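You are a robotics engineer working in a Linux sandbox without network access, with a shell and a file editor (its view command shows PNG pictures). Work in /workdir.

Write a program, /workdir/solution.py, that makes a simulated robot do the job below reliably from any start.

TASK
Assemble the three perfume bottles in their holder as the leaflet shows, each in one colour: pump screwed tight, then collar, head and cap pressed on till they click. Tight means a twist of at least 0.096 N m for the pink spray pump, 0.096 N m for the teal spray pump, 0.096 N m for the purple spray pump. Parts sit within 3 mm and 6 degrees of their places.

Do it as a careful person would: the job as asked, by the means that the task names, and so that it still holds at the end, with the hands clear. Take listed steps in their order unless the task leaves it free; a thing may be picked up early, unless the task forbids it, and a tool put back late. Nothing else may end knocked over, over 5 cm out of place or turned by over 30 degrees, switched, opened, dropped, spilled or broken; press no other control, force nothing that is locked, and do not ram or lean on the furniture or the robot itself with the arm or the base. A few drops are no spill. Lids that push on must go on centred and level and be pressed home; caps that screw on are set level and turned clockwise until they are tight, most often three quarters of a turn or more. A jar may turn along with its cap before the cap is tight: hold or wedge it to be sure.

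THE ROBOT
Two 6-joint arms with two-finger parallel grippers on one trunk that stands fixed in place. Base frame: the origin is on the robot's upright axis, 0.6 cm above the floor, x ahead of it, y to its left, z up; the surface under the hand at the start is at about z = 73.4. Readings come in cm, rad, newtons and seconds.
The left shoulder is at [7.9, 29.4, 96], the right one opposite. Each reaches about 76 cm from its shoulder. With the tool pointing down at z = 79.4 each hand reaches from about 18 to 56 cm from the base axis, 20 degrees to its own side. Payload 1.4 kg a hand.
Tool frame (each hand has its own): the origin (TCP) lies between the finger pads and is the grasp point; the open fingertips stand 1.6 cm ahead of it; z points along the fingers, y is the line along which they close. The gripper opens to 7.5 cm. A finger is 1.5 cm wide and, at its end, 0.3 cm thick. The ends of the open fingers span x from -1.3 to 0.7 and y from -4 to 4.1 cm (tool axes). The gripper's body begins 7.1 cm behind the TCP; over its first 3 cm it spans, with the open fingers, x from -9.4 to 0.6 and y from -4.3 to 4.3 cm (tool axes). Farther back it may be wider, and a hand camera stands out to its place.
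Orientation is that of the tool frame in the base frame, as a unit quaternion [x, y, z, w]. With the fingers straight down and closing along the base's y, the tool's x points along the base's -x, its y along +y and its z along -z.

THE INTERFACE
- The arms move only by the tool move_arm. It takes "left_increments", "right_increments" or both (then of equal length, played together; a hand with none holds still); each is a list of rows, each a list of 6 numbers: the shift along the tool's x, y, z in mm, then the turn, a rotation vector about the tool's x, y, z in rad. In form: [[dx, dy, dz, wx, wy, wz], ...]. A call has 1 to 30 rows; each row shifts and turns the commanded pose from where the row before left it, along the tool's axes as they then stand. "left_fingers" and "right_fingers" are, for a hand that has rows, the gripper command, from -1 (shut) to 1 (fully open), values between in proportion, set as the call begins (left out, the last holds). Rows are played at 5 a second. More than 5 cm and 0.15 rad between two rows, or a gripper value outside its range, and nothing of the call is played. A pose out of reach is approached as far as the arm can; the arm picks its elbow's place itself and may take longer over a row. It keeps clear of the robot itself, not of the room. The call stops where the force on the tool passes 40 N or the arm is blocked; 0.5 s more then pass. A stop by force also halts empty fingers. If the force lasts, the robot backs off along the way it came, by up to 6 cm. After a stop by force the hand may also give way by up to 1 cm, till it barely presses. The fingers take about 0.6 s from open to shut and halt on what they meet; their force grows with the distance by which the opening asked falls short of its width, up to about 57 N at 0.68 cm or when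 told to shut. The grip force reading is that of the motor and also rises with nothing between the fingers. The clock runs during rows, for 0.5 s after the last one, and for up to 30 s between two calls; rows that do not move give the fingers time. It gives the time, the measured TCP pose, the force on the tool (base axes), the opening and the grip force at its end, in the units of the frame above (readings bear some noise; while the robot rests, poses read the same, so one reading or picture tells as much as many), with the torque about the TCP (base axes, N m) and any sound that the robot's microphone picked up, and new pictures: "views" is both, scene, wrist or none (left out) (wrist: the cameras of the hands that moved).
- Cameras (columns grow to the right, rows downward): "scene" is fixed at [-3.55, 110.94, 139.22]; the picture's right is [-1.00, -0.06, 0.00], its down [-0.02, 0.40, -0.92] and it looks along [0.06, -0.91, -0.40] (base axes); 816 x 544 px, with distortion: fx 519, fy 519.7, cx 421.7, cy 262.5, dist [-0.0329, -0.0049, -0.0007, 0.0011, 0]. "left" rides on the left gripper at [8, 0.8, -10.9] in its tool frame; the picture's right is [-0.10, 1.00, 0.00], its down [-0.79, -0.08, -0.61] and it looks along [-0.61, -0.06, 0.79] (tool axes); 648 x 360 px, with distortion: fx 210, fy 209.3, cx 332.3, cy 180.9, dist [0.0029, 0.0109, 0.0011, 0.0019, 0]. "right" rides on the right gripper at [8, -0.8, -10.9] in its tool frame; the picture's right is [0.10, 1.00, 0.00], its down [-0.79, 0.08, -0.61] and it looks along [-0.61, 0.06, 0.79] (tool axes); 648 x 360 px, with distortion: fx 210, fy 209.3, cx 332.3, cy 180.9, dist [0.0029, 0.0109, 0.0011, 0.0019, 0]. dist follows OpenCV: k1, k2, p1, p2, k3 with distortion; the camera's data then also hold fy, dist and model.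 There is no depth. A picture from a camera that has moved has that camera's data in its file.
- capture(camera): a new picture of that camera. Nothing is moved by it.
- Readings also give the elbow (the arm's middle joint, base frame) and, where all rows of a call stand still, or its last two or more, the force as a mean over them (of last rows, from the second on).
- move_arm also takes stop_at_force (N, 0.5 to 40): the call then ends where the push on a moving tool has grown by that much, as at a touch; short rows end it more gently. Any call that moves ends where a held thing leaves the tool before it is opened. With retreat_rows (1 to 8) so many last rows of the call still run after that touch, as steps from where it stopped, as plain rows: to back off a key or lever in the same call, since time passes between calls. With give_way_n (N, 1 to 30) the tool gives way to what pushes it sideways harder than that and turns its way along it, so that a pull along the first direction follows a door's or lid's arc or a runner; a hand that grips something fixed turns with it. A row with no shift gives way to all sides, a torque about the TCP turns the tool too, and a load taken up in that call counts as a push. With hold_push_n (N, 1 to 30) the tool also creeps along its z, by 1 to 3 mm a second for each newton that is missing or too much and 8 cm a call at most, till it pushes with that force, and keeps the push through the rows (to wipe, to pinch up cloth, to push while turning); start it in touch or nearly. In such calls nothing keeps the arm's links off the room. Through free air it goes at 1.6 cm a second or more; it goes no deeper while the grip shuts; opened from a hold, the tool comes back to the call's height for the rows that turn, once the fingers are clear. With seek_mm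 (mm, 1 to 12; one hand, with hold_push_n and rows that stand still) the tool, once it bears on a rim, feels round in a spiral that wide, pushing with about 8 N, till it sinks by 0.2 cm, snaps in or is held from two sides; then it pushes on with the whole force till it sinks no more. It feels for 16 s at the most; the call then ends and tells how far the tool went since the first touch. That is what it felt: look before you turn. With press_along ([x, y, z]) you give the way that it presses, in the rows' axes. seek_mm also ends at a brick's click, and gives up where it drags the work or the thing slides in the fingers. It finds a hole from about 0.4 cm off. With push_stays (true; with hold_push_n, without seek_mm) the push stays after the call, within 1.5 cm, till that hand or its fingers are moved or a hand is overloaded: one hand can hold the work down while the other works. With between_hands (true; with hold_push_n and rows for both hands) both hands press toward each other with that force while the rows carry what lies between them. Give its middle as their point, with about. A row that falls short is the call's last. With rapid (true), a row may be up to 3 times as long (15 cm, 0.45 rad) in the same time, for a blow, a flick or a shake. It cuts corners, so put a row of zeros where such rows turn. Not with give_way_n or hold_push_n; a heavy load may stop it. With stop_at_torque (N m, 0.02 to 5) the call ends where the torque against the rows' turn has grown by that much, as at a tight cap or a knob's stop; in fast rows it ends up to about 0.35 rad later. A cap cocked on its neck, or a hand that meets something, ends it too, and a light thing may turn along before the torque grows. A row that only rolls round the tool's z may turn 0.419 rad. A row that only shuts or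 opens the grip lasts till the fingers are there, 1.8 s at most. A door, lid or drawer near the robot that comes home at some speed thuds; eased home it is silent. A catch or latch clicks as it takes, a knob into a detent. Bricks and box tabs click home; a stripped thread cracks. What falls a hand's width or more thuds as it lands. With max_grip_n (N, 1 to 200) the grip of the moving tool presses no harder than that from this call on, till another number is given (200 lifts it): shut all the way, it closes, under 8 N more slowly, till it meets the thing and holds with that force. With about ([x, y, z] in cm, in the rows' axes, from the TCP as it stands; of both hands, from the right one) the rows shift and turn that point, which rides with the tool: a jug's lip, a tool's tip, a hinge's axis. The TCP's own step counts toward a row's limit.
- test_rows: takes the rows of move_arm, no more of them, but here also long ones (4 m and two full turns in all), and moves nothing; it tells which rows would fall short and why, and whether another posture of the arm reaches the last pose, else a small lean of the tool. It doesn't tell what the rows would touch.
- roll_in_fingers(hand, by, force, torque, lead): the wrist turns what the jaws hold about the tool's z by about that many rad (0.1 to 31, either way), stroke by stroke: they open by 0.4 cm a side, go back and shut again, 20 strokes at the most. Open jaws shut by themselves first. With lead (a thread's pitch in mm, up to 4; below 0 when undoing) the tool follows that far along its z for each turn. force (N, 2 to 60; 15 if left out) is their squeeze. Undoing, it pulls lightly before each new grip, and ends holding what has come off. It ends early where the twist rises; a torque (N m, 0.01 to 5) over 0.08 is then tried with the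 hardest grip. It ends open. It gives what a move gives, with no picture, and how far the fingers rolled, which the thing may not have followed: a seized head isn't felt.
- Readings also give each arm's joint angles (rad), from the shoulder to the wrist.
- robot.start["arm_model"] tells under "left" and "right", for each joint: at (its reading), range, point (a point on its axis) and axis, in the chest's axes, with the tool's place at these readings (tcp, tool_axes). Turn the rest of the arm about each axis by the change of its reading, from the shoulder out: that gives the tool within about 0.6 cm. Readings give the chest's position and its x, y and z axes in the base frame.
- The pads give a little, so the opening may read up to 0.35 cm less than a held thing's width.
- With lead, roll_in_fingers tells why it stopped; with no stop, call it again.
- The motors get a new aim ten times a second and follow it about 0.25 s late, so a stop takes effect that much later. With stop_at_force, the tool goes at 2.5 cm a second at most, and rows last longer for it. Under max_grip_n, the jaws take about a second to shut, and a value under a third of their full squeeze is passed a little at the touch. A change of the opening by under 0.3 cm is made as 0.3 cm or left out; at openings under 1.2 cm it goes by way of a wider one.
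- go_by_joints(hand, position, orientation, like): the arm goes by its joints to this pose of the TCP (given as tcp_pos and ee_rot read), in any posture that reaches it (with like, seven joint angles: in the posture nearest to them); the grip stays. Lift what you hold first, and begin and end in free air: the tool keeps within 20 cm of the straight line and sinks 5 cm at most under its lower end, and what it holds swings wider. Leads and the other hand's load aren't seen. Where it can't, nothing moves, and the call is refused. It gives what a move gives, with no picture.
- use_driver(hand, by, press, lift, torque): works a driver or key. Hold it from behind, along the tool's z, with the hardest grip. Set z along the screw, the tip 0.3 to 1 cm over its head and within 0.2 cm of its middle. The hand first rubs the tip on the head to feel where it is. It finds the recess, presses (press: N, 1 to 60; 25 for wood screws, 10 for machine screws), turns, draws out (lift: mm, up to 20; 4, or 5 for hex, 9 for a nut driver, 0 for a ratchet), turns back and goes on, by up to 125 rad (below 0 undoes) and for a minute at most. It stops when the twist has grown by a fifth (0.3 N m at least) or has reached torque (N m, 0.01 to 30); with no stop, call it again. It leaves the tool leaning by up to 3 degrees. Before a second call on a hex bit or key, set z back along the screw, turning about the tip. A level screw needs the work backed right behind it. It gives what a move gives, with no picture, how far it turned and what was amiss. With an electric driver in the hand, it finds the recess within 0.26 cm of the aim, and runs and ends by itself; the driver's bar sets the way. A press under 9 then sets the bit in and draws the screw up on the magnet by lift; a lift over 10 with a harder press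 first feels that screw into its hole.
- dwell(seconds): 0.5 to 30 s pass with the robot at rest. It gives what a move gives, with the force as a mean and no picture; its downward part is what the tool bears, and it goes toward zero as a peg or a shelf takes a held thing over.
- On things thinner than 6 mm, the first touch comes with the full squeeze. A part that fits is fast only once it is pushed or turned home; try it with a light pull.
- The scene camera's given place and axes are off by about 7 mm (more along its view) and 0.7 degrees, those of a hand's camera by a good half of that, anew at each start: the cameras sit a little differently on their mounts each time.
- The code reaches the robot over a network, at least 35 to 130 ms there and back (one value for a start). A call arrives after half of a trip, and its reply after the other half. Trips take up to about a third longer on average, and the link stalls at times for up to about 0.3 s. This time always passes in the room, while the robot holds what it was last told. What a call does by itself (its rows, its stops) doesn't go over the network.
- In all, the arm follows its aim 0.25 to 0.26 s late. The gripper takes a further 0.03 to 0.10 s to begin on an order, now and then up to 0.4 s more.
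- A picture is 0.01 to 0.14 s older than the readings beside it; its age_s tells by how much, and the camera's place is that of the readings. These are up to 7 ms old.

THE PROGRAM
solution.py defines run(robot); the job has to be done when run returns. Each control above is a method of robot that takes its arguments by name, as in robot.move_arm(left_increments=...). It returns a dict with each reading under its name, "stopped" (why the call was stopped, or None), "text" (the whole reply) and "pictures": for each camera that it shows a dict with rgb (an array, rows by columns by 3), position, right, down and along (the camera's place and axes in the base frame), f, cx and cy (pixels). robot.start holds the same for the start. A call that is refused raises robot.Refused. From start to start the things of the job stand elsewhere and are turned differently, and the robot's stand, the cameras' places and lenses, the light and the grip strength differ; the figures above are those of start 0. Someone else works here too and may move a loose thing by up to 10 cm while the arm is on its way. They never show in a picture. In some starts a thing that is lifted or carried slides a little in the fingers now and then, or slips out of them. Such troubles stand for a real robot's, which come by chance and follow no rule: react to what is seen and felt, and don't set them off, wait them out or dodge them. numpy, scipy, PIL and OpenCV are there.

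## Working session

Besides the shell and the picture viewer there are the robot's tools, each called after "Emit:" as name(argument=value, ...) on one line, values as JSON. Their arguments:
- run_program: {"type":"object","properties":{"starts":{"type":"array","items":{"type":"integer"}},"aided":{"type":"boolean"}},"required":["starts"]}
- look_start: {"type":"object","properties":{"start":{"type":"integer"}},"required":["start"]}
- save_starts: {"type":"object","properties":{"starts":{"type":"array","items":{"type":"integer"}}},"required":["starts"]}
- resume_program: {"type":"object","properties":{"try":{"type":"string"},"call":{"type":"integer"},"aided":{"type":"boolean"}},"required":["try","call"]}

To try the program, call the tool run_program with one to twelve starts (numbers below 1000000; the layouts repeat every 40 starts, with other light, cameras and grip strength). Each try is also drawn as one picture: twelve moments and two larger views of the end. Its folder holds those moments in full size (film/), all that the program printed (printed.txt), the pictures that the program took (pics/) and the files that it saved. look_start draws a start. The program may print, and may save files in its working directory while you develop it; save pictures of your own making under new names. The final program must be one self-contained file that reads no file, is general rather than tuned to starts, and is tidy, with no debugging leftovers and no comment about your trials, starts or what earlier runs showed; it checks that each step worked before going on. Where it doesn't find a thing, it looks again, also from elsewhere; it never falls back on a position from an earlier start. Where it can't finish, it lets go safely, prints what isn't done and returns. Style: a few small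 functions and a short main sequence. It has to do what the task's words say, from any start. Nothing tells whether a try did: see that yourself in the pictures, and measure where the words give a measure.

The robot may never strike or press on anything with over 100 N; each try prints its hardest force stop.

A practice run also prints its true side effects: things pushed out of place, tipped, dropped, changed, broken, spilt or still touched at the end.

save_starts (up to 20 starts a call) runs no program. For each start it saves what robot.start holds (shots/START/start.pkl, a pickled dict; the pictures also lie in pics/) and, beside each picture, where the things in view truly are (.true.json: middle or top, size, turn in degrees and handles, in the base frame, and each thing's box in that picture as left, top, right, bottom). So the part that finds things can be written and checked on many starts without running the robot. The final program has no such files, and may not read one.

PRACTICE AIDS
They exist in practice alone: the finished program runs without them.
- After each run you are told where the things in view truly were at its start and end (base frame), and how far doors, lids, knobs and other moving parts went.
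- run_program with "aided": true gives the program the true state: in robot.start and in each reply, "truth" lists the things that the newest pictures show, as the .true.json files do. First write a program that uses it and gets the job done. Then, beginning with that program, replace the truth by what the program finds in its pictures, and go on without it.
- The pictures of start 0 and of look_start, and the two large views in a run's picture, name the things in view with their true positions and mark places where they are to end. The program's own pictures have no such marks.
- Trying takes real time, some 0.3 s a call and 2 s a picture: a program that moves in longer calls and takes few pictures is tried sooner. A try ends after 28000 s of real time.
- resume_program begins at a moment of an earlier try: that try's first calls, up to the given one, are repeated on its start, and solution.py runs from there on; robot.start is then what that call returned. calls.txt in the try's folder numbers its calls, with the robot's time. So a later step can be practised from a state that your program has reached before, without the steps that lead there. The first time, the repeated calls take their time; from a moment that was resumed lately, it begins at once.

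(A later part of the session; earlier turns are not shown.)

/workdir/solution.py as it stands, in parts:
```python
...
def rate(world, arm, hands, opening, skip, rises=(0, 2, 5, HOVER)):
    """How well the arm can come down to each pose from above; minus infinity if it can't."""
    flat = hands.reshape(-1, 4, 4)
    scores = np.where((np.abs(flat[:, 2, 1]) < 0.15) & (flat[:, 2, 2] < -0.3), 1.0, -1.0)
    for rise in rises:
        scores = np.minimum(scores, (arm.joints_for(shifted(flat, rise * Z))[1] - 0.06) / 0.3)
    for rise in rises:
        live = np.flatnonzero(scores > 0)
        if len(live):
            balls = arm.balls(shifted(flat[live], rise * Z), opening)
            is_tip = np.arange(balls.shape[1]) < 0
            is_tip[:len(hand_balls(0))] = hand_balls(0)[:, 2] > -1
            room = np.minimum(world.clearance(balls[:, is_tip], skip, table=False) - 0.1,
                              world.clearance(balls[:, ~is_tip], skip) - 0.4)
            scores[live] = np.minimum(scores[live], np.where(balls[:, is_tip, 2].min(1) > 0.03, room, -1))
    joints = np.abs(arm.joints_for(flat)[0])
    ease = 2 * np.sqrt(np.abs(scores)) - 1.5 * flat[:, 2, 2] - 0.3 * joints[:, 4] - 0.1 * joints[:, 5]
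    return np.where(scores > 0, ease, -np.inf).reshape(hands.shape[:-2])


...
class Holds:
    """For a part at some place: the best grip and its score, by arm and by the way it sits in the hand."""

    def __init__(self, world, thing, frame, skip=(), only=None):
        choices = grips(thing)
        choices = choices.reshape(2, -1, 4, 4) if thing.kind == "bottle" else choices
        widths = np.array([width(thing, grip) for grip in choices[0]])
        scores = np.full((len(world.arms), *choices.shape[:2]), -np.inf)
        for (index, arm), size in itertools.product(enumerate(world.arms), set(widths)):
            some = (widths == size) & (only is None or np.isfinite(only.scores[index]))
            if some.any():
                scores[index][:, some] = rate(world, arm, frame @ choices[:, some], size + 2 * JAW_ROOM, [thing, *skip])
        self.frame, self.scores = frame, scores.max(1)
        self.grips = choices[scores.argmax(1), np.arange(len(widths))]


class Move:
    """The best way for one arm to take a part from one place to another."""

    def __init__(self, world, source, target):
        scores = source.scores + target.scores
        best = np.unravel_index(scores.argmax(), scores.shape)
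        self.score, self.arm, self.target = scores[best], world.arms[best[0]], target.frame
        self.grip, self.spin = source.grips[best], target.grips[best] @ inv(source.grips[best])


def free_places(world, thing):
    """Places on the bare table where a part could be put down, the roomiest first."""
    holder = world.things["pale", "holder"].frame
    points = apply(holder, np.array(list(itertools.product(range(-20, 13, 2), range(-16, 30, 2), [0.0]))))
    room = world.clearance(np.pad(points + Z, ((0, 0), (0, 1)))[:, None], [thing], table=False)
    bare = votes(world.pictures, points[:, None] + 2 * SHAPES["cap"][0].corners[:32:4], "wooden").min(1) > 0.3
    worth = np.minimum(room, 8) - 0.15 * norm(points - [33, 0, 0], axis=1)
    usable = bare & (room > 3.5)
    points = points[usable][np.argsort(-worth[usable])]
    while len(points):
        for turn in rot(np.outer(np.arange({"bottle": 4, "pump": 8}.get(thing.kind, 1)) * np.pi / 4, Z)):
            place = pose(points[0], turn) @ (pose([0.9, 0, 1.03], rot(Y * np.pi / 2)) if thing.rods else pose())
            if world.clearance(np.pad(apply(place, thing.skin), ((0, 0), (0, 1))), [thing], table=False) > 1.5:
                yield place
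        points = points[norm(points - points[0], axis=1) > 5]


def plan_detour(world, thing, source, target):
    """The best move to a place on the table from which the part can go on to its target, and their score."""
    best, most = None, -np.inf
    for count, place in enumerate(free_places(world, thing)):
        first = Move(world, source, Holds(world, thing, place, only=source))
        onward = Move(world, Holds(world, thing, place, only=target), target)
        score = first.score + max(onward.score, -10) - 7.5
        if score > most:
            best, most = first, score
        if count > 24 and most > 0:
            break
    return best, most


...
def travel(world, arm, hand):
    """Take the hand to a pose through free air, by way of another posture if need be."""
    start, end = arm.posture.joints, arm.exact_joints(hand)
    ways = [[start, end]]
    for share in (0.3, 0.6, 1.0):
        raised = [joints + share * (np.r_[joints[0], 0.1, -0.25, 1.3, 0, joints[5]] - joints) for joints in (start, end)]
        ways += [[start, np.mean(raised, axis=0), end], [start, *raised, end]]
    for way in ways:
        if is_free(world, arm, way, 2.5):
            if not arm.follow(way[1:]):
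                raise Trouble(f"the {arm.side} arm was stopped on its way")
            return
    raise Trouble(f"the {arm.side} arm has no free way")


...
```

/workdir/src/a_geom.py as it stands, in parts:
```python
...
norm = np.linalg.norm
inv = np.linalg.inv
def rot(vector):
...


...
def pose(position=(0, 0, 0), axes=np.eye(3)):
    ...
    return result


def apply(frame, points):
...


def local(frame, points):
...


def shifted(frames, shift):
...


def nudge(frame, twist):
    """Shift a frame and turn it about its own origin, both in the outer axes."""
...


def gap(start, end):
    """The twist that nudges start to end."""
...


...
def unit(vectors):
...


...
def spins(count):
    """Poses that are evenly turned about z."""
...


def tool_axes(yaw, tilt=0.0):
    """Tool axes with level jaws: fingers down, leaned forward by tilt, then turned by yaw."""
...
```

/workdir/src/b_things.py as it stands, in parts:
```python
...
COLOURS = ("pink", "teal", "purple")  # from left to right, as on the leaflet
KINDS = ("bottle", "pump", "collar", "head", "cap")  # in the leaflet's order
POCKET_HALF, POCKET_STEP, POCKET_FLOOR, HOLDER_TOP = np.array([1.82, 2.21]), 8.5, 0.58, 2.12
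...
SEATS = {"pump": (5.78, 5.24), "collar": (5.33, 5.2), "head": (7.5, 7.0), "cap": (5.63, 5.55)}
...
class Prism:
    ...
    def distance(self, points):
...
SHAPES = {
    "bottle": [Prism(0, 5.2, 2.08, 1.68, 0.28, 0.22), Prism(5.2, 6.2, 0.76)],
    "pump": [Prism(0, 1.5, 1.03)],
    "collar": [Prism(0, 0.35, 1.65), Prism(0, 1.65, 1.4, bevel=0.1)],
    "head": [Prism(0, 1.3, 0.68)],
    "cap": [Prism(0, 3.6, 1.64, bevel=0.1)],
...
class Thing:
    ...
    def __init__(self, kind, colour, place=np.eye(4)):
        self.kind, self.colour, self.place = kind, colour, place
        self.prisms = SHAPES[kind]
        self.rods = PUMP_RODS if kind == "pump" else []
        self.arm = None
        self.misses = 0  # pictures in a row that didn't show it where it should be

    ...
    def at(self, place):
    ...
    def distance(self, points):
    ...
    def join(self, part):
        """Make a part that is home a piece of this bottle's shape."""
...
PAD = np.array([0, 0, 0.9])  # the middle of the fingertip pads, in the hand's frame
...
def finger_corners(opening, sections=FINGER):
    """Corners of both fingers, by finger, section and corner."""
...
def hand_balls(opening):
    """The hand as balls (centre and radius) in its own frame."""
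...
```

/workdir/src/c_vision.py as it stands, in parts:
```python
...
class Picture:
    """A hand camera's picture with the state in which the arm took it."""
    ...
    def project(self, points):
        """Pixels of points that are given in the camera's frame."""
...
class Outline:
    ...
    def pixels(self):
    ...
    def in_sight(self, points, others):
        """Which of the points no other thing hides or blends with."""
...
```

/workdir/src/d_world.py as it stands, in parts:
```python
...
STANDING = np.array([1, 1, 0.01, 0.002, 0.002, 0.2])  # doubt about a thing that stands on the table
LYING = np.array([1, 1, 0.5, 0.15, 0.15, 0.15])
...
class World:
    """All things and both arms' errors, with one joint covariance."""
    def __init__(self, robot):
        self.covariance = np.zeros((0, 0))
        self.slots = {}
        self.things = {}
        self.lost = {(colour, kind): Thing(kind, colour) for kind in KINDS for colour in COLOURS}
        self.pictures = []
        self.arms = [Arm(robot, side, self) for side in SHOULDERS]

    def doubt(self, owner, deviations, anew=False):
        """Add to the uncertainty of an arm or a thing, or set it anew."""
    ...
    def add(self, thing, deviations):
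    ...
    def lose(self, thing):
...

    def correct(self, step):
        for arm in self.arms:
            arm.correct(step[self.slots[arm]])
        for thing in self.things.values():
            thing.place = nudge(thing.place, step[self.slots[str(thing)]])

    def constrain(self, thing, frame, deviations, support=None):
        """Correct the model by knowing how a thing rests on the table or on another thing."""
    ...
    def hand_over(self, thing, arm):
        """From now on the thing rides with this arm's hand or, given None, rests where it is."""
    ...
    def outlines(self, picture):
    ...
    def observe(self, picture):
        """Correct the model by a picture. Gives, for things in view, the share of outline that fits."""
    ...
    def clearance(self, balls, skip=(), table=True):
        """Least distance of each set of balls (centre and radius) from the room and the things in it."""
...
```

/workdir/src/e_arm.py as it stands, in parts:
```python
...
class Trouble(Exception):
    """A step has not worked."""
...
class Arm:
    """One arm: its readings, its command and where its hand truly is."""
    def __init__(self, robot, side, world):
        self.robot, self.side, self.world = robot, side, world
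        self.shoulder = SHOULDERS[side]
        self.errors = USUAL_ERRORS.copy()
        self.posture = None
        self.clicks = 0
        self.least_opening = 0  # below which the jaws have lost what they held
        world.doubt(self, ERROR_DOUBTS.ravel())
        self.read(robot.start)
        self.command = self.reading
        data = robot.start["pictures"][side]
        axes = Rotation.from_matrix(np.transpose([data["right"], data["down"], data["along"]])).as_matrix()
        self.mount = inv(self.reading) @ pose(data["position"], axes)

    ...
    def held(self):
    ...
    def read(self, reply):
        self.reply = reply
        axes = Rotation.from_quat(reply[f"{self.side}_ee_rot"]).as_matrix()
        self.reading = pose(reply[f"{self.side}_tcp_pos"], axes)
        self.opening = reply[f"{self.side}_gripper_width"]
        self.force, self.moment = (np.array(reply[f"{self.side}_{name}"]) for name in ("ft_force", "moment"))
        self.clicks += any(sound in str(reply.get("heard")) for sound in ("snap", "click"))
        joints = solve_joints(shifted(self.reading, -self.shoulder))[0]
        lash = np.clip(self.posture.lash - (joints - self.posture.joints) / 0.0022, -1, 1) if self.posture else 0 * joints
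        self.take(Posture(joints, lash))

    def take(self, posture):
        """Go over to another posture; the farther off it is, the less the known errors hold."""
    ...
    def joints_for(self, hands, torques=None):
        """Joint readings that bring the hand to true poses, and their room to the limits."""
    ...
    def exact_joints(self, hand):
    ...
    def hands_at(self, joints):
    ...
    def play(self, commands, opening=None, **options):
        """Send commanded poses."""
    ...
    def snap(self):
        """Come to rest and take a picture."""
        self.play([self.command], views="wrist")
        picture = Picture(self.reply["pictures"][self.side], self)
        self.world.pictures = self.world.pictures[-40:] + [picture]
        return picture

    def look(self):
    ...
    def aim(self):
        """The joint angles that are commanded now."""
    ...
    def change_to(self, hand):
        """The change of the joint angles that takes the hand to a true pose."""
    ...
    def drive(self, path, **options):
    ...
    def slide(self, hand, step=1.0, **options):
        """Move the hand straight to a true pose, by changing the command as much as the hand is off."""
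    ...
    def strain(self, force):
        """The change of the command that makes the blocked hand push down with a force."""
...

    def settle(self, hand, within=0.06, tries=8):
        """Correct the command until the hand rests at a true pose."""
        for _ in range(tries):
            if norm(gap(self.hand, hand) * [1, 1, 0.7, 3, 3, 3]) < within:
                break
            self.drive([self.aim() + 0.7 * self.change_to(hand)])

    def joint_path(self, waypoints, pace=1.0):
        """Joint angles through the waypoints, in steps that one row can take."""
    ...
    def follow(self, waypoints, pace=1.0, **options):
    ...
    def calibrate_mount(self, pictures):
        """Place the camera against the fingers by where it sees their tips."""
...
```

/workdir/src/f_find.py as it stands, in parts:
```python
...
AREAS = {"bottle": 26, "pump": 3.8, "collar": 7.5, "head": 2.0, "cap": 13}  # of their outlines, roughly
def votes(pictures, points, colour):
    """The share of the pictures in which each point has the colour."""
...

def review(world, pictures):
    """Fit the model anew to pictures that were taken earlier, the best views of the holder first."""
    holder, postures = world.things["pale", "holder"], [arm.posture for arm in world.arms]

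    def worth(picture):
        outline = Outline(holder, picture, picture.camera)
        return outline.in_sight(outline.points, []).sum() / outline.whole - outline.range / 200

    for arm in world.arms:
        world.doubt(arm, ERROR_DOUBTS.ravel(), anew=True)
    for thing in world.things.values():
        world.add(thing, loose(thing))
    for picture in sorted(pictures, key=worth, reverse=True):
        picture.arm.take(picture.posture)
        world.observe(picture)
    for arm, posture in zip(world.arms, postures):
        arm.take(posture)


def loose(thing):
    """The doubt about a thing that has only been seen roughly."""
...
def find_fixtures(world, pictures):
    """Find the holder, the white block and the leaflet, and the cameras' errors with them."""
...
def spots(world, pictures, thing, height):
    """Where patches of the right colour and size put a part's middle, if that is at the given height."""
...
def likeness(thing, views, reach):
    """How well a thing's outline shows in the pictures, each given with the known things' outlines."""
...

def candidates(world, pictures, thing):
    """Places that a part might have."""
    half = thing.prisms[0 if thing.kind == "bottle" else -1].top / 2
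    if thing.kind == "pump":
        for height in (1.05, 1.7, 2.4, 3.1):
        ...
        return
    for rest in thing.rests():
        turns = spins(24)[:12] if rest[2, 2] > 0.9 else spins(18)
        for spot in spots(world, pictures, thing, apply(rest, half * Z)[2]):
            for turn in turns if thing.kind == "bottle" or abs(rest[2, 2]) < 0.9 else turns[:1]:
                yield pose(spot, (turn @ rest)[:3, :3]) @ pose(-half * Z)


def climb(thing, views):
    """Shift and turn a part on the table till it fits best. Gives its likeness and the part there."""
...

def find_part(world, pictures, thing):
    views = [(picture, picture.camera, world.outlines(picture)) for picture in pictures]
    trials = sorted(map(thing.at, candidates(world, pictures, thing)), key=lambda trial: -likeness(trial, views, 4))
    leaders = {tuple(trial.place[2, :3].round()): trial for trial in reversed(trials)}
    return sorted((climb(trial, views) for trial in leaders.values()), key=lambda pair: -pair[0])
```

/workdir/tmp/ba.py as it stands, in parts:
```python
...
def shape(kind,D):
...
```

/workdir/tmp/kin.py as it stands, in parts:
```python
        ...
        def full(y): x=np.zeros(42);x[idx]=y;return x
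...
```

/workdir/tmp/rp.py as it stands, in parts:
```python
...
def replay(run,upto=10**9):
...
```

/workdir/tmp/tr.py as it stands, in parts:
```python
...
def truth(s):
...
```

```bash
cd /workdir && python3 - <<'EOF'
s=open('src/f_find.py').read()
s=s.replace('def candidates(world, pictures, thing):','def candidates(world, pictures, thing, rest):')
s=s.replace('''    for rest in thing.rests():
        turns = spins(24)[:12] if rest[2, 2] > 0.9 else spins(18)
        for spot in spots(world, pictures, thing, apply(rest, half * Z)[2]):
            for turn in turns if thing.kind == "bottle" or abs(rest[2, 2]) < 0.9 else turns[:1]:
                yield pose(spot, (turn @ rest)[:3, :3]) @ pose(-half * Z)
''','''    turns = spins(18) if abs(rest[2, 2]) < 0.9 else spins(24)[:12 if thing.kind == "bottle" else 1]
    for spot in spots(world, pictures, thing, apply(rest, half * Z)[2]):
        yield from pose(spot, (turns @ rest)[:, :3, :3]) @ pose(-half * Z)
''')
s=s[:s.index('def find_part')]+'''def find_part(world, pictures, thing):
    """The likeness of a part's best place in the pictures, and the part there."""
    views = [(picture, picture.camera, world.outlines(picture)) for picture in pictures]
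    best = 0, thing
    for rest in thing.rests()[:None if thing.handled else 1]:
        trials = list(map(thing.at, candidates(world, pictures, thing, rest)))
        if trials:
            found = climb(max(trials, key=lambda trial: likeness(trial, views, 4)), views)
            best = found if found[0] > best[0] + 0.04 else best
    return best


def find_parts(world, pictures):
    """Look in the pictures for all parts whose place isn't known, the big ones first."""
    found = []
    for thing in sorted(world.lost.values(), key=lambda thing: -AREAS[thing.kind]):
        score, thing = find_part(world, pictures, thing)
        if score > 0.42:
            world.add(thing, loose(thing))
            found.append(thing)
    return found


def let_rest(world, thing):
    """Where a part is seen close to a way of resting on the table, take it to rest just so."""
    for rest in thing.rests():
        up = thing.frame[:3, :3] @ rest[2, :3]
        if thing.kind != "bottle" and abs(rest[2, 2]) < 0.9:
            axis = thing.frame[:3, 2]
            up = rest[2, 2] * axis + norm(rest[2, :2]) * unit(Z - axis[2] * axis)
        if up[2] > 0.975 and abs(thing.frame[2, 3] - rest[2, 3]) < 0.35:
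            frame = nudge(thing.frame, np.r_[0, 0, rest[2, 3] - thing.frame[2, 3], np.cross(up, Z)])
            world.constrain(thing, frame, [9, 9, 0.03, 0.003, 0.003, 9])
'''
open('src/f_find.py','w').write(s)
s=open('src/b_things.py').read()
s=s.replace('''        self.misses = 0  #''','''        self.handled = False
        self.misses = 0  #''')
open('src/b_things.py','w').write(s)
EOF
cat > src/g_plan.py <<'EOF'


# ---------------------------------------------------------------- planning

TILTS = np.radians(np.arange(-132, 133, 6))
# Where a part may be gripped: the height of the pads on it, and the least height for the fingertips.
GRIP_HEIGHTS = {"bottle": [(3.8, 2.5)], "pump": [(0.85, -0.1), (-2.0, -9), (-3.5, -9)],
                "collar": [(1.2, 0.5)], "head": [(0.9, 0.2)], "cap": [(2.2, 1.0)]}
JAW_ROOM = 0.55  # between each open jaw and the part
HOVER = 9.0  # the hand comes down on its work from this far above


def grips(thing):
    """Hand poses in a part's frame, by turn about the part and by the way it sits in the hand."""
    axes = tool_axes(0.0, TILTS)
    drop = ((finger_corners(0)[0].reshape(-1, 3) - PAD) @ axes[:, 2].T).min(0)
    ways = np.vstack([pose(np.outer(np.maximum(height, least - np.maximum(drop, -1)), Z)
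                           - axes @ (PAD if height > 0 else 1.35 * PAD), axes)
                      for height, least in GRIP_HEIGHTS[thing.kind]])
    if thing.kind == "bottle":
        ways = np.vstack(spins(4)[:2, None] @ ways)
    return symmetries(thing)[:, None] @ ways


def symmetries(thing):
    return spins(2 if thing.kind == "bottle" else 36)


def width(thing, grip):
    """A part's width between the jaws."""
    prism = thing.prisms[0 if thing.kind == "bottle" else -1] if apply(grip, PAD)[2] > -1 else thing.rods[0]
    return 2 * prism.half[int(abs(grip[1, 1]) > 0.7)]


def rate(world, arm, hands, opening, skip, rises=(0, 2, 5, HOVER)):
    """How well the arm can come down to each pose from above; minus infinity if it can't."""
    flat = hands.reshape(-1, 4, 4)
    scores = np.where((np.abs(flat[:, 2, 1]) < 0.15) & (flat[:, 2, 2] < -0.3), 1.0, -1.0)
    live = np.flatnonzero(scores > 0)
    for rise in rises if len(live) else ():
        scores[live] = np.minimum(scores[live], (arm.joints_for(shifted(flat[live], rise * Z))[1] - 0.06) / 0.3)
    for rise in rises:
        live = np.flatnonzero(scores > 0)
        if len(live):
            balls = arm.balls(shifted(flat[live], rise * Z), opening)
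            is_tip = np.zeros(balls.shape[1], bool)
            is_tip[:len(hand_balls(0))] = hand_balls(0)[:, 2] > -1
            room = np.minimum(world.clearance(balls[:, is_tip], skip, table=False) - 0.1,
                              world.clearance(balls[:, ~is_tip], skip) - 0.4)
            scores[live] = np.minimum(scores[live], np.where(balls[:, is_tip, 2].min(1) > 0.03, room, -1))
    joints = np.abs(arm.joints_for(flat)[0])
    ease = 2 * np.sqrt(np.abs(scores)) - 1.5 * flat[:, 2, 2] - 0.3 * joints[:, 4] - 0.1 * joints[:, 5]
    return np.where(scores > 0, ease, -np.inf).reshape(hands.shape[:-2])


def level(thing):
    """Spin a round part's frame so that level jaws can take it even where it lies on its side."""
    axis = thing.place[:3, 2]
    if thing.kind != "bottle" and abs(axis[2]) < 0.95:
        across = unit(np.cross(Z, axis))
        thing.place = pose(thing.place[:3, 3], np.c_[np.cross(across, axis), across, axis])


class Holds:
    """For a part at some place: the best grip and its score, by arm and by the way it sits in the hand."""

    def __init__(self, world, thing, frame, skip=(), only=None):
        choices = grips(thing)
        widths = np.array([width(thing, grip) for grip in choices[0]])
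        scores = np.full((len(world.arms), *choices.shape[:2]), -np.inf)
        for (index, arm), size in itertools.product(enumerate(world.arms), set(widths)):
            some = (widths == size) & (only is None or np.isfinite(only.scores[index]))
            by_tube = size < 1
            if some.any() and not (by_tube and frame[2, 2] > 0.9):
                hands = shifted(frame @ choices[:, some], 0 * Z)
                scores[index][:, some] = rate(world, arm, hands, size + 2 * JAW_ROOM, [thing, *skip]) - 0.6 * by_tube
        self.frame, self.scores = frame, scores.max(1)
        self.grips = choices[scores.argmax(1), np.arange(len(widths))]


class Move:
    """The best way for one arm to take a part from one place to another."""

    def __init__(self, world, source, target):
        scores = source.scores + target.scores
        best = np.unravel_index(scores.argmax(), scores.shape)
        self.score, self.arm, self.grip, self.target = scores[best], world.arms[best[0]], source.grips[best], target.frame


def free_places(world, thing, rests):
    """Places on the bare table where a part could be put down, the roomiest first."""
    holder = world.things["pale", "holder"].frame
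    points = apply(holder, np.array(list(itertools.product(range(-20, 13, 2), range(-16, 30, 2), [0.0]))))
    room = world.clearance(np.pad(points + Z, ((0, 0), (0, 1)))[:, None], [thing], table=False)
    bare = votes(world.overview, points[:, None] + 2 * SHAPES["cap"][0].corners[:32:4], "wooden").mean(1) > 0.7
    worth = np.minimum(room, 8) - 0.15 * norm(points - [33, 0, 0], axis=1)
    usable = bare & (room > 3.5)
    points = points[usable][np.argsort(-worth[usable])]
    while len(points):
        for rest in rests:
            for turn in spins(8)[:8 if abs(rest[2, 2]) < 0.9 else 4 if thing.kind == "bottle" else 1]:
                place = pose(points[0]) @ turn @ rest
                if world.clearance(np.pad(apply(place, thing.skin), ((0, 0), (0, 1))), [thing], table=False) > 1.5:
                    yield place
        points = points[norm(points - points[0], axis=1) > 5]


def plan_detour(world, thing, source, target):
    """The best move to a place on the table from which the part can go on to its target, and their score."""
    best, most = None, -np.inf
    for rests in (thing.rests()[:1], thing.rests()[1:]):
        for count, place in enumerate(free_places(world, thing, rests) if np.isfinite(source.scores.max()) else ()):
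            if count > 24 and most > 0:
                return best, most
            first = Move(world, source, Holds(world, thing, place, only=source))
            onward = Move(world, Holds(world, thing, place, only=target), target)
            score = first.score + max(onward.score, -10) - 7.5
            if score > most and norm(gap(thing.frame, place) * [1, 1, 1, 4, 4, 4]) > 4:
                best, most = first, score
    return best, most


def is_free(world, arm, waypoints, margin):
    hands = arm.hands_at(arm.joint_path(waypoints, 0.6))
    balls = arm.balls(hands, arm.opening)
    if arm.held:
        points = apply(hands @ arm.held.place, arm.held.skin)
        balls = np.hstack([balls, np.pad(points, ((0, 0), (0, 0), (0, 1)))])
    room = world.clearance(balls)
    steps = 0.2 * np.arange(len(room))
    return (room > np.minimum(margin, np.minimum(room[0] + steps, room[-1] + steps[::-1]) - 0.3)).all()


def fly(world, arm, hand):
    """Take the hand to a pose through free air, by way of another posture if need be."""
    start, end = arm.posture.joints, arm.exact_joints(hand)
    ways = [[start, end]]
    for share in (0.3, 0.6, 1.0):
        raised = [joints + share * (np.r_[joints[0], 0.1, -0.25, 1.3, 0, joints[5]] - joints) for joints in (start, end)]
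        ways += [[start, np.mean(raised, axis=0), end], [start, *raised, end]]
    for margin, way in itertools.product((2.5, 1.0), ways):
        if is_free(world, arm, way, margin):
            return arm.follow(way[1:])
    raise Trouble(f"the {arm.side} arm has no free way")


def park(world, arm):
    side = np.sign(arm.shoulder[1])
    hand = pose([27, side * 42, 23], tool_axes(side * 0.4, 0.1))
    if norm(gap(arm.hand, hand)) > 4:
        fly(world, arm, hand)


def travel(world, arm, hand):
    """Get the other arm out of the way and take this one to a pose."""
    for other in world.arms:
        if other is not arm:
            park(world, other)
    fly(world, arm, hand)


# ---------------------------------------------------------------- looking around

# Poses (x, y, z, yaw, tilt) from which the left hand sees its half of the table; the right one mirrors them.
VIEWS = [(25, 38, 19, 1.4, -0.1), (26, 24, 19, 1.5, 0), (28, 38, 20, 0, -0.2), (27, 22, 20, -0.3, -0.25),
         (26, 4, 18, -0.3, -0.15), (33, 6, 19, -1.2, 0), (38, 10, 18, 0, 0), (38, 20, 18, 0.8, 0),
         (40, 30, 18, -1.2, 0), (40, 32, 18, -0.2, 0)]


def survey(world):
    """Look over the table with both hands, and find the fixtures and the parts."""
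    for rise, turn in ((0, 0), (2, 0.25)):
        for arm in world.arms:
            side = np.sign(arm.shoulder[1])
            for x, y, z, yaw, tilt in VIEWS:
                travel(world, arm, pose([x, side * y, z + rise], tool_axes(side * (yaw - turn), tilt)))
                world.overview.append(arm.snap())
            arm.calibrate_mount([picture for picture in world.overview if picture.arm is arm])
        if find_fixtures(world, world.overview):
            find_parts(world, world.overview)
            for _ in range(2):
                review(world, world.overview)
            return
    raise Trouble("the holder is nowhere to be seen")


def look_over(world, point, turn):
    """Take a picture of a point of the table from as near as an arm gets, if one does."""
    yaws, tilts, backs = (grid.ravel() for grid in np.meshgrid(np.arange(-1.8, 1.9, 0.3), [-0.2, 0, 0.3, 0.6], [0, 6, 12]))
    hands = pose(point + 13 * Z - rot(np.outer(yaws, Z))[:, :, 0] * backs[:, None], tool_axes(yaws, tilts))
    scores = np.array([rate(world, arm, hands, arm.opening, (), (-2, 0)) for arm in world.arms])
    scores += 0.5 * np.cos(yaws - turn) - 0.03 * backs
    index, best = np.unravel_index(scores.argmax(), scores.shape)
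    if not np.isfinite(scores.max()):
        return []
    travel(world, world.arms[index], hands[best])
    world.arms[index].look()
    return [world.arms[index].picture]


def search(world, colour, kind):
    """Look for a part all over the bench, first where it was last, or else far from the hands."""
    holder, last = world.things["pale", "holder"].frame, world.lost[colour, kind].place[:3, 3] * [1, 1, 0]
    points = apply(holder, np.array(list(itertools.product((-17, 0, 15), (-30, -12, 6, 24, 40), [0]))))
    points = [last, *points[np.argsort(norm(points - last, axis=1))]] if last.any() else points[np.argsort(-points[:, 0])]
    pictures = []
    for point in points:
        pictures = pictures[-4:] + look_over(world, point, -0.9) + look_over(world, point, 0.9)
        if pictures and find_parts(world, pictures):
            replay(world, pictures[::-1])
        if (colour, kind) in world.things:
            return
    raise Trouble(f"the {colour} {kind} is nowhere to be seen")
EOF
cat > src/h_handle.py <<'EOF'


# ---------------------------------------------------------------- handling

GRIP_FORCE, SCREW_GRIP, PRESS_GRIP, MOST_PUSH = 25, 30, 40, 33  # N
TIGHT = 0.096 + 0.05  # N m: the twist that is asked for, and what the wrist's friction adds to its reading
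THREAD = 6 * np.pi  # rad from where a pump rests loosely to where it is tight
NUDGED = np.array([0.15, 0.15, 0.02, 0.005, 0.005, 0.04])  # doubt about a part that the jaws have just met or left
CARRIED = np.array([0.015, 0.005, 0.015, 0.002, 0.004, 0.002])  # the same, in the hand's axes, for one in the jaws
# Heights above its seat at which a part can catch on a rim, and the steps in which to feel for the opening.
RIMS = {"bottle": [(1.55, 0.12)], "pump": [(4.7, 0.35), (1.45, 0.12)], "collar": [(1.45, 0.1)],
        "head": [(0.2, 0.1)], "cap": [(1.25, 0.12)]}
FEELERS = np.array([[0, 0], [1, 0], [-1, 0], [0, 0], [0, 1], [0, -1], [2, 0], [-2, 0], [1.3, 1], [-1.3, -1],
                    [1.3, -1], [-1.3, 1]])  # along and across the camera's view


def seat(world, thing):
    """The place where a part comes to rest before it is screwed or pressed home."""
    if thing.kind == "bottle":
        pocket = [0, POCKET_STEP * (1 - COLOURS.index(thing.colour)), POCKET_FLOOR]
        return world.things["pale", "holder"].frame @ pose(pocket, rot(Z * np.pi / 2))
    return pose(apply(world.things[thing.colour, "bottle"].frame, SEATS[thing.kind][0] * Z))


def is_seated(world, thing):
    off = inv(seat(world, thing)) @ thing.frame
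    return norm(off[:2, 3]) < 0.4 and -1 < off[2, 3] < 0.35 and off[2, 2] > 0.99


def track(world, arm, thing, deviations):
    """Look at a part that may have moved, and the farther around the worse it fits. Tells whether it is there."""
    world.doubt(str(thing), deviations)
    share = arm.look().get(thing, 1)
    for factor in (3, 12):
        if share < 0.45:
            world.doubt(str(thing), np.minimum(factor * np.asarray(deviations), [1, 1, 1, 0.2, 0.2, 0.2]))
            share = world.observe(arm.picture).get(thing, 1)
    return share > 0.25


def reach(world, arm, thing, grip):
    """Bring the open jaws down round a part."""
    def above(height):
        return shifted(thing.frame @ grip, height * Z)

    def check(doubt):
        if not track(world, arm, thing, doubt * STANDING):
            world.lose(thing)
            raise Trouble(f"the {thing} isn't where it was")
        let_rest(world, thing)

    travel(world, arm, above(HOVER))
    check(0.1)
    if not np.isfinite(rate(world, arm, above(0), width(thing, grip) + JAW_ROOM, own_parts(world, thing), [0.2])):
        raise Trouble(f"there is less room round the {thing} than it seemed")
    arm.slide(above(4.5), 2, opening=width(thing, grip) + 2 * JAW_ROOM)
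    check(0.03)
    arm.settle(above(3.5), 0.15)
    arm.slide(above(0.7))
    arm.look()
    arm.settle(above(0), 0.1)
    arm.look()


def own_parts(world, thing):
    """The things that the hand may come close to when it has this part."""
    return [thing, world.things[thing.colour, "bottle"]] if thing.arm or thing.frame[2, 3] > 5 else [thing]


def shut(arm, size, force):
    arm.play([arm.command] * 7, opening=0, max_grip_n=force)
    if not -0.55 < arm.opening - size < 0.45:
        raise Trouble(f"the {arm.side} jaws shut to {arm.opening} cm on something {size:.1f} cm wide")


def grasp(world, arm, thing, grip):
    reach(world, arm, thing, grip)
    thing.handled = True
    shut(arm, width(thing, grip), GRIP_FORCE)
    track(world, arm, thing, NUDGED)
    world.hand_over(thing, arm)
    arm.least_opening = max(arm.opening - 0.6, arm.opening / 2)


def check_hold(world, arm):
    if not track(world, arm, arm.held, CARRIED):
        raise Trouble(f"the {arm.held} has shifted in the jaws")


def pick(world, arm, thing, grip):
    grasp(world, arm, thing, grip)
    arm.slide(shifted(arm.hand, HOVER * Z), 2)
    check_hold(world, arm)


def carry(world, arm, place):
    """Take the held part to above a place. Gives the turn about its own axis that suits the arm."""
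    thing, turns = arm.held, symmetries(arm.held)
    hands = place @ turns @ inv(thing.place)
    scores = rate(world, arm, hands, arm.opening + JAW_ROOM, own_parts(world, thing), (0.4, 2, 5, HOVER - 1))
    if not np.isfinite(scores.max()):
        raise Trouble(f"the {thing} can't be set down as it is held")
    travel(world, arm, shifted(hands[scores.argmax()], HOVER * Z))
    check_hold(world, arm)
    return turns[scores.argmax()]


def lower(arm, goal, rim, depth):
    """Creep down toward a pose, keeping to its line till the rim is passed. Tells whether nothing was met."""
    def lag():
        return arm.reading[2, 3] - arm.command[2, 3]

    arm.slack, free_lag = arm.aim() - arm.posture.joints, lag()
    for _ in range(80):
        off = gap(arm.hand, goal)
        if -off[2] < depth or lag() - free_lag > 0.6:
            return -off[2] < depth
        step = 0.15 if norm(off[:2]) < 0.06 or -off[2] < rim - 0.4 or lag() - free_lag > 0.3 else 0.03
        twist = off * [0.6, 0.6, 0, 0.3, 0.3, 0.3] - np.r_[step * Z, 0, 0, 0]
        arm.drive([arm.aim() + arm.change_to(nudge(arm.hand, twist))])
    return False


def press(arm):
    """Push the held part down, harder and harder, till it clicks."""
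    goal = arm.hand
    arm.play([arm.command] * 2, opening=0, max_grip_n=PRESS_GRIP)
    for _ in range(14):
        off = gap(arm.hand, goal)
        if arm.clicks or arm.force[2] > MOST_PUSH - 3 or off[2] > 1.1:
            break
        straighten = arm.change_to(nudge(arm.hand, off * [0.5, 0.5, 0, 0.5, 0.5, 0.5]))
        arm.drive([arm.aim() + straighten + arm.strain(3)] * 2)
    arm.relax()
    return arm.clicks > 0


def insert(world, arm, spin):
    """Lower the held part onto its seat, feeling for the opening where it catches; press it home if it clicks."""
    thing = arm.held

    def goal(height, aside=(0, 0)):
        across = arm.hand[:3, 1]
        shift = height * Z + aside[0] * np.cross(across, Z) + aside[1] * across
        return shifted(seat(world, thing) @ spin @ inv(thing.place), shift)

    def enter(rim, aside):
        arm.settle(goal(rim + 0.6, aside), 0.1)
        check_hold(world, arm)
        arm.settle(goal(rim + 0.35, aside))
        if lower(arm, goal(0, aside), rim, rim - 0.7 if rim > 2 else -1):
            return rim > 2
        entered = gap(goal(0), arm.hand)[2] < 0.3
        if thing.kind in KINDS[2:] and gap(goal(0), arm.hand)[2] < 0.6:
            return press(arm)
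        arm.relax()
        return entered

    arm.clicks = 0
    arm.slide(goal(5.8 if thing.kind == "pump" else 3.8), 2)
    check_hold(world, arm)
    for rim, step in RIMS[thing.kind]:
        arm.slide(goal(rim + 0.9), 0.5)
        if not any(enter(rim, step * feeler) for feeler in FEELERS):
            raise Trouble(f"the {thing} doesn't go home")


def withdraw(world, arm, thing):
    """Open the jaws and rise."""
    arm.play([arm.command] * 3, opening=arm.opening + 2 * JAW_ROOM)
    track(world, arm, thing, NUDGED + [0, 0, 0.1, 0, 0, 0])
    arm.slide(shifted(arm.hand, 4 * Z), 1.5)
    track(world, arm, thing, 0.3 * NUDGED)
    arm.slide(shifted(arm.hand, (HOVER - 4) * Z), 2.5)
    if not track(world, arm, thing, 0.3 * NUDGED):
        world.lose(thing)


def put_down(world, arm, place):
    thing = arm.held
    goal = place @ carry(world, arm, place) @ inv(thing.place)
    arm.slide(shifted(goal, 1.5 * Z), 2)
    arm.look()
    lower(arm, goal, 9, -1)
    arm.relax()
    world.hand_over(thing, None)
    world.doubt(str(thing), 0.3 * LYING * [0, 0, 1, 1, 1, 0])
    let_rest(world, thing)
    withdraw(world, arm, thing)


def plan_strokes(world, pump):
    """The arm and the grips along the longest clockwise stroke that it can give a pump."""
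    choices = shifted(grips(pump)[::-1, :len(TILTS)][:, np.abs(TILTS) < 1], 0.3 * Z)
    best, most = None, 0
    for arm in world.arms:
        scores = rate(world, arm, seat(world, pump) @ choices, 3.2, own_parts(world, pump), (-0.6, 2, 5, HOVER))
        for way, start in zip(*np.nonzero(np.isfinite(scores.T))):
            order = (start + np.arange(16)) % len(choices)
            worst = np.minimum.accumulate(scores[order, way])
            worth = (worst + 3 * (-choices[0, way, 2, 2] - 1)) * np.sqrt(np.arange(16) + 1e-9)
            if worth.max() > most and worth.argmax() > 2:
                best, most = (arm, choices[order[:worth.argmax() + 1], way]), worth.max()
    if not best:
        raise Trouble(f"no arm can turn the {pump}")
    return best


def stroke(world, arm, pump, path):
    """Grip the pump and turn it. Gives the angle, and whether the twist showed it to be tight."""
    hands = pose(pump.frame[:3, 3]) @ path
    arm.settle(hands[0], 0.1)
    slack = arm.aim() - arm.exact_joints(arm.hand)
    shut(arm, width(pump, path[0]), SCREW_GRIP)
    twists, joints = [], [arm.exact_joints(hand) + slack for hand in hands]
    for angles in joints[1:]:
        arm.drive([angles + arm.strain(2)])
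        twists.append(arm.moment[2])
        if sum(twist > TIGHT for twist in twists[-4:]) >= 3:
            break
    arm.play([arm.command] * 3, opening=arm.opening + 2 * JAW_ROOM)
    arm.drive(joints[len(twists)::-1])
    return len(twists) * np.pi / 18, sum(twist > TIGHT for twist in twists[-4:]) >= 3


def screw(world, pump):
    """Turn a pump down its thread, stroke by stroke, till it is tight."""
    bottle, turned = world.things[pump.colour, "bottle"], 0
    arm, path = plan_strokes(world, pump)
    pump.place = pose(pump.place[:3, 3])
    reach(world, arm, pump, path[0])
    while turned < 1.7 * THREAD:
        angle, tight = stroke(world, arm, pump, path)
        turned += angle
        world.doubt(str(bottle), 0.3 * NUDGED * [1, 1, 0, 0, 0, 1])
        world.doubt(str(pump), [0.05, 0.05, 0.08, 0, 0, 0])
        world.constrain(pump, seat(world, pump), [0.02, 0.02, 9, 0.01, 0.01, 9], bottle)
        track(world, arm, pump, [0.01, 0.01, 0.03, 0, 0, 0])
        if not is_seated(world, pump):
            break
        if tight and (turned > 0.9 * THREAD or local(bottle.frame, pump.frame[:3, 3])[2] < np.mean(SEATS["pump"])):
            world.fasten(pump)
            return withdraw(world, arm, bottle)
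    raise Trouble(f"the {pump} doesn't get tight")
EOF
cat > src/i_job.py <<'EOF'


# ---------------------------------------------------------------- the job

def plan_move(world, thing, aside=False):
    """A part's next move, and whether that goes to its seat rather than to a better place on the table."""
    let_rest(world, thing)
    level(thing)
    bottle = world.things[thing.colour, "bottle"]
    frame = shifted(seat(world, bottle), SEATS[thing.kind][0] * Z) if thing is not bottle else seat(world, thing)
    source, target = Holds(world, thing, thing.frame, own_parts(world, thing)), Holds(world, thing, frame, [bottle])
    move = Move(world, source, target)
    if aside or move.score < 4:
        detour, score = plan_detour(world, thing, source, target)
        if aside or score > move.score:
            return detour, False
    return move if np.isfinite(move.score) else None, True


def set_aside(world, things):
    """Take the first of these parts that can be gripped to a free place."""
    for thing in things:
        move = plan_move(world, thing, aside=True)[0]
        if move:
            pick(world, move.arm, thing, move.grip)
            return put_down(world, move.arm, move.target)
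    raise Trouble("there is no room for the jaws")


def loose_parts_near(world, thing, distance):
    """The other loose parts that come this close to a thing, the nearest first."""
    others = [other for other in world.things.values() if other.kind in KINDS and str(other) != str(thing)
              and not (other.kind == "bottle" and is_seated(world, other))]
    gaps = {other: thing.distance(apply(other.frame, other.skin)).min() for other in others}
    return sorted((other for other in others if gaps[other] < distance), key=gaps.get)


def advance(world, thing):
    """Do the next thing that brings a part nearer to being home."""
    if thing.kind == "pump" and is_seated(world, thing):
        return screw(world, thing)
    in_the_way = loose_parts_near(world, thing.at(seat(world, thing)), 0.8)
    if in_the_way:
        return set_aside(world, in_the_way + loose_parts_near(world, in_the_way[0], 6))
    move, to_seat = plan_move(world, thing)
    if not move:
        return set_aside(world, loose_parts_near(world, thing, 10))
    pick(world, move.arm, thing, move.grip)
    if not to_seat:
        return put_down(world, move.arm, move.target)
    insert(world, move.arm, carry(world, move.arm, seat(world, thing)))
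    world.hand_over(thing, None)
    if thing.kind in KINDS[2:]:
        world.fasten(thing)
        thing = world.things[thing.colour, "bottle"]
    else:
        world.doubt(str(thing), [0, 0, 0.1, 0.03, 0.03, 0])
        world.constrain(thing, upright(thing.frame, seat(world, thing)[2, 3]), [9, 9, 0.02, 0.002, 0.002, 9])
    withdraw(world, move.arm, thing)


def upright(frame, height):
    return nudge(frame, np.r_[0, 0, height - frame[2, 3], np.cross(frame[:3, 2], Z)])


def steps_left(world):
    """The parts that are not home, in the leaflet's order."""
    return [(colour, kind) for kind in KINDS for colour in COLOURS if (colour, kind) in world.lost
            or (colour, kind) in world.things and not (kind == "bottle" and is_seated(world, world.things[colour, kind]))]


def free_hand(world, arm):
    """After a trouble: put down what the hand still holds, or let go of what it touches, and rise."""
    thing = arm.held
    if thing and arm.opening < arm.least_opening:
        world.hand_over(thing, None)
        world.lose(thing)
    if not arm.held:
        arm.play([arm.command] * 3, opening=max(arm.opening + 2 * JAW_ROOM * (arm.squeeze > 3), 2))
    if arm.hand[2, 3] < 15:
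        arm.slide(shifted(arm.hand, min(HOVER, 16 - arm.hand[2, 3]) * Z), 1.5)
    if arm.held:
        track(world, arm, thing, 4 * CARRIED)
        for place in free_places(world, thing, thing.rests()):
            hands = place @ symmetries(thing) @ inv(thing.place)
            if np.isfinite(rate(world, arm, hands, arm.opening + 2 * JAW_ROOM, [thing], (0.3, 2, 5, HOVER)).max()):
                return put_down(world, arm, place)
        raise Trouble(f"there is no place for the {thing}")


def assemble(world):
    """Work through the steps. Of the parts of one kind, the one that has had the fewest tries comes next."""
    tries = collections.Counter()
    while steps := steps_left(world):
        step = min((step for step in steps if step[1] == steps[0][1]), key=lambda step: tries[step] // 3)
        tries[step] += 1
        if tries[step] > 12:
            return
        try:
            for arm in world.arms:
                if arm.held or arm.hand[2, 3] < HOVER or arm.squeeze > 3:
                    free_hand(world, arm)
            for thing in [thing for thing in world.things.values() if thing.kind in KINDS and thing.misses > 3]:
                world.lose(thing)
            if step in world.lost or (world.lost and tries[step] == 1):
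                search(world, *(step if step in world.lost else next(iter(world.lost))))
            else:
                advance(world, world.things[step])
        except Trouble as trouble:
            print(f"Trying again, since {trouble}.")


def run(robot):
    world = World(robot)
    try:
        survey(world)
        assemble(world)
        for arm in world.arms:
            free_hand(world, arm)
            park(world, arm)
    except Trouble as trouble:
        print(f"Stopping, since {trouble}.")
    missing = [f"{colour} {kind}" for colour, kind in steps_left(world)]
    print("Not done: " + ", ".join(missing) if missing else "All three bottles are assembled.")
EOF
python3 - <<'EOF'
def sub(f,a,b):
    s=open('/workdir/src/'+f).read();assert s.count(a)==1,(f,a,s.count(a));open('/workdir/src/'+f,'w').write(s.replace(a,b))
sub('d_world.py','self.pictures = []','self.overview = []  # pictures of the whole table')
sub('d_world.py','''    def correct(self, step):''','''    def fasten(self, part):
        self.things[part.colour, "bottle"].join(self.things.pop((part.colour, part.kind)))

    def correct(self, step):''')
sub('e_arm.py','''        picture = Picture(self.reply["pictures"][self.side], self)
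        self.world.pictures = self.world.pictures[-40:] + [picture]
        return picture''','''        self.picture = Picture(self.reply["pictures"][self.side], self)
        return self.picture''')
sub('e_arm.py','''        self.posture = None
''','''        self.posture = self.picture = None
        self.slack = np.zeros(6)  # by which the joints trail their command in free air
''')
sub('e_arm.py','''        self.opening = reply[f"{self.side}_gripper_width"]
''','''        self.opening, self.squeeze = reply[f"{self.side}_gripper_width"], reply[f"{self.side}_finger_force"]
''')
sub('e_arm.py','''    def settle(''','''    def relax(self):
        """Stop pushing."""
        self.drive(np.linspace(self.aim(), self.posture.joints + self.slack, 4)[1:])

    def settle(''')
sub('f_find.py','''    holder, postures = world.things["pale", "holder"], [arm.posture for arm in world.arms]
''','''    holder = world.things["pale", "holder"]
''')
sub('f_find.py','''    for picture in sorted(pictures, key=worth, reverse=True):
        picture.arm.take(picture.posture)
        world.observe(picture)
    for arm, posture in zip(world.arms, postures):
        arm.take(posture)
''','''    replay(world, sorted(pictures, key=worth, reverse=True))
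''')
sub('f_find.py','''def review(world, pictures):''','''def replay(world, pictures):
    """Correct the model by pictures that were taken in earlier postures."""
    postures = [arm.posture for arm in world.arms]
    for picture in pictures:
        picture.arm.take(picture.posture)
        world.observe(picture)
    for arm, posture in zip(world.arms, postures):
        arm.take(posture)


def review(world, pictures):''')
sub('f_find.py','"""Fit the model anew to pictures that were taken earlier, the','"""Fit the model anew to the pictures, the')
sub('g_plan.py','hands = shifted(frame @ choices[:, some], 0 * Z)','hands = frame @ choices[:, some]')
EOF
cat > src/dev_log.py <<'EOF'

import pickle, time, traceback, functools, builtins
np.set_printoptions(precision=2,suppress=True,linewidth=170)
NAMES={'bottle':'perfume bottle','pump':'spray pump','collar':'bottle collar','head':'spray head','cap':'bottle cap'}
class Rec:
    def __init__(s,robot):
        s._r=robot;s.start=robot.start;s.Refused=robot.Refused;s.n=0;s.f=open('log.pkl','wb');pickle.dump(('start',{},robot.start),s.f);s.truth={t['name']:t for t in robot.start.get('truth',[])}
    def __getattr__(s,name):
        if name.startswith('_'): raise AttributeError(name)
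        def call(**k):
            o=getattr(s._r,name)(**k);s.n+=1;pickle.dump((name,k,o),s.f);s.f.flush()
            s.truth.update({t['name']:t for t in o.get('truth') or []})
            x={k:v for k,v in o.items() if not k.startswith(('left','right','chest','time','text','truth','pictures')) and v}
            if x or 'out of reach' in o['text']:note('  !',x,'reach' if 'out of reach' in o['text'] else '')
            return o
        return call
NOTES=None
def note(*a):
    global NOTES
    NOTES=NOTES or open('notes.txt','w')
    builtins.print(f'[{REC.n}]',*a,file=NOTES,flush=True)
def print(*a): note('PRINT',*a)
OVER=None
_look=Arm.look
def _dev_look(self):
    global OVER
    r=_look(self);OVER=OVER or open('over.pkl','wb')
    p=self.picture;O=self.world.outlines(p);D=[]
    for o in O:
        if len(o.points):
            D.append((o.pixels.astype(np.float16),o.in_sight(o.points,O)))
            if o.thing.kind=='pump':
                q=p.project(apply(o.view,np.outer(np.arange(-4.27,2.5,.42),Z)));D.append((q,np.zeros(len(q),bool)))
    pickle.dump((REC.n,D),OVER);OVER.flush()
    low={str(k):(round(float(v),2),k.misses) for k,v in r.items() if (v<.45 and k.arm) or (k.misses>2 and k.kind in KINDS)}
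    if low:note('  low',low)
    return r
Arm.look=_dev_look
def tru(t):
    x=REC.truth.get(t.colour+' '+NAMES[t.kind]);b=REC.truth.get(t.colour+' perfume bottle')
    if not x or not b:return ''
    if x is b: return f"T {x['centre']} tilt {x['tilt']}"
    return f"T {np.array(x['centre'][:2])-b['centre'][:2]} top {x['foot_top_z'][1]-b['foot_top_z'][0]:.1f} yaw {x['yaw']} tilt {x['tilt']} btilt {b['tilt']}"
def save(w):
    def th(t):return {k:v for k,v in vars(t).items() if k not in('arm','prisms','rods')}|dict(arm=t.arm and t.arm.side,prisms=[vars(p) for p in t.prisms],rods=[vars(p) for p in t.rods])
    d=dict(cov=w.covariance,slots={(k.side if isinstance(k,Arm) else k):v for k,v in w.slots.items()},
      arms=[{k:(v if k not in('world','posture','robot','picture') else None) for k,v in vars(a).items()}|{'pj':a.posture.joints,'pl':a.posture.lash} for a in w.arms],
      things=[th(t) for t in w.things.values()],lost=[th(t) for t in w.lost.values()])
    pickle.dump((REC.n,d),SAVES);SAVES.flush()
def hook(name,before=None,after=None):
    f=globals()[name]
    def g(*a,**k):
        if before:before(*a,**k)
        r=f(*a,**k)
        if after:after(r,*a,**k)
        return r
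    globals()[name]=g
def lean(h):return round(float(np.degrees(np.arctan2(-h[2,0],-h[2,2]))))
hook('advance',lambda w,t:(save(w),note('ADVANCE',t,t.middle,f'up {t.frame[2,2]:.2f} cpu {time.process_time():.0f}')))
hook('search',lambda w,c,k:(save(w),note('SEARCH',c,k)))
hook('find_part',None,lambda r,w,p,t:(r[0]<.5 or REC.n>60) and note('  found',t,round(r[0],2),r[1].middle,round(r[1].frame[2,2],1)))
hook('plan_move',None,lambda r,w,t,aside=False:note('  plan',t,*((round(r[0].score,1),r[0].arm.side,'seat' if r[1] else r[0].target[:3,3],'lean',lean(t.frame@r[0].grip),'rel',lean(r[0].grip),'w',width(t,r[0].grip)) if r[0] else ['NONE'])))
hook('pick',None,lambda r,w,a,t,g:note('  picked',a.opening,a.squeeze,gap(inv(g),t.place)))
hook('lower',None,lambda r,a,g,rim,d:note('  lower',r,gap(g,a.hand),tru(a.held)))
hook('press',None,lambda r,a:note('  press',r,a.opening,tru(a.held)))
hook('plan_strokes',None,lambda r,w,p:note('  strokes',r[0].side,len(r[1]),lean(r[1][0])))
hook('stroke',None,lambda r,w,a,p,path:(r[1] or r[0]<.5) and note('  stroke',r,local(w.things[p.colour,'bottle'].frame,p.frame[:3,3]),tru(p)))
_run=run
def run(robot):
    global REC,SAVES
    REC=Rec(robot);SAVES=open('saves.pkl','wb')
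    try:_run(REC)
    except Exception:note(traceback.format_exc())
    note('END',f'cpu {time.process_time():.0f}')
EOF
rm src/x_*.py; ./build.sh src/dev_log.py
```

```text
(no output)
```

Emit:
run_program(starts=[2], aided=true)

```text
start 2: the program ran to its end; ended at 73 s after 42 calls; force stops 0; side effects: none; picture: runs/021_start2/film.png
truly, at the start (base frame, cm): pink perfume bottle middle [22.6, 12.3, 77.3], turned -91.0 degrees; teal perfume bottle middle [28.0, 37.2, 77.3], turned 146.0 degrees; purple perfume bottle middle [41.5, 36.4, 77.3], turned -109.0 degrees; pink spray pump middle [27.8, -4.5, 75.2], turned 5.0 degrees; pink bottle collar middle [19.5, -4.2, 75.0], turned 81.0 degrees; pink spray head middle [30.9, 29.3, 74.8], turned 42.0 degrees; pink bottle cap middle [39.2, 17.6, 76.0], turned -38.0 degrees; teal spray pump middle [24.1, -13.1, 75.2], turned -94.0 degrees; teal bottle collar middle [28.6, 6.4, 75.0], turned 91.0 degrees; teal spray head middle [22.4, 20.9, 74.8], turned -130.0 degrees; teal bottle cap middle [43.3, 7.0, 76.0], turned -157.0 degrees; purple spray pump middle [22.7, -26.8, 75.2], turned -49.0 degrees; purple bottle collar middle [43.0, -16.1, 75.0], turned 101.0 degrees; purple spray head middle [38.1, 25.5, 74.8], turned -20.0 degrees; purple bottle cap middle [43.0, 1.4, 76.0], turned -9.0 degrees; perfume bottles leaflet middle [62.0, -6.1, 87.4], turned -96.0 degrees
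truly, at the end (base frame, cm): pink perfume bottle middle [22.6, 12.3, 77.3], turned -91.0 degrees; teal perfume bottle middle [28.0, 37.2, 77.3], turned 146.0 degrees; purple perfume bottle middle [41.5, 36.4, 77.3], turned -109.0 degrees; pink spray pump middle [27.8, -4.5, 75.2], turned 5.0 degrees; pink spray head middle [30.9, 29.3, 74.8], turned 42.0 degrees; pink bottle cap middle [39.2, 17.6, 76.0], turned -38.0 degrees; teal spray pump middle [24.1, -13.1, 75.2], turned -94.0 degrees; teal bottle collar middle [28.6, 6.4, 75.0], turned 91.0 degrees; teal spray head middle [22.4, 20.9, 74.8], turned -130.0 degrees; teal bottle cap middle [43.3, 7.0, 76.0], turned -157.0 degrees; purple spray pump middle [22.7, -26.8, 75.2], turned -49.0 degrees; purple bottle collar middle [43.0, -16.1, 75.0], turned 101.0 degrees; purple spray head middle [38.1, 25.5, 74.8], turned -20.0 degrees; purple bottle cap middle [43.0, 1.4, 76.0], turned -9.0 degrees; pink gift box lid flap middle [35.4, 45.4, 74.3], turned to 0.0 degrees (shut 90.0, open 0.0); pink gift box right lid wing middle [26.1, 54.0, 74.3], turned to 0.0 degrees (shut 90.0, open 0.0)
truly, parts that move: pink gift box lid flap turns from 90 (shut) to 0 (open) degrees: 0 at the start, 0 to 0 on the way, 0 at the end; pink gift box right lid wing turns from 90 (shut) to 0 (open) degrees: 0 at the start, 0 to 0 on the way, 0 at the end
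```

```bash
cd /workdir; cat $(ls -d runs/* | tail -1)/notes.txt | cut -c1-170 | head -120
```

```text
[42] Traceback (most recent call last):
  File "solution.py", line 1736, in run
    try:_run(REC)
        ~~~~^^^^^
  File "solution.py", line 1657, in run
    assemble(world)
    ~~~~~~~~^^^^^^^
  File "solution.py", line 1633, in assemble
    tries = collections.Counter()
            ^^^^^^^^^^^
NameError: name 'collections' is not defined. Did you forget to import 'collections'?

[42] END cpu 15
```

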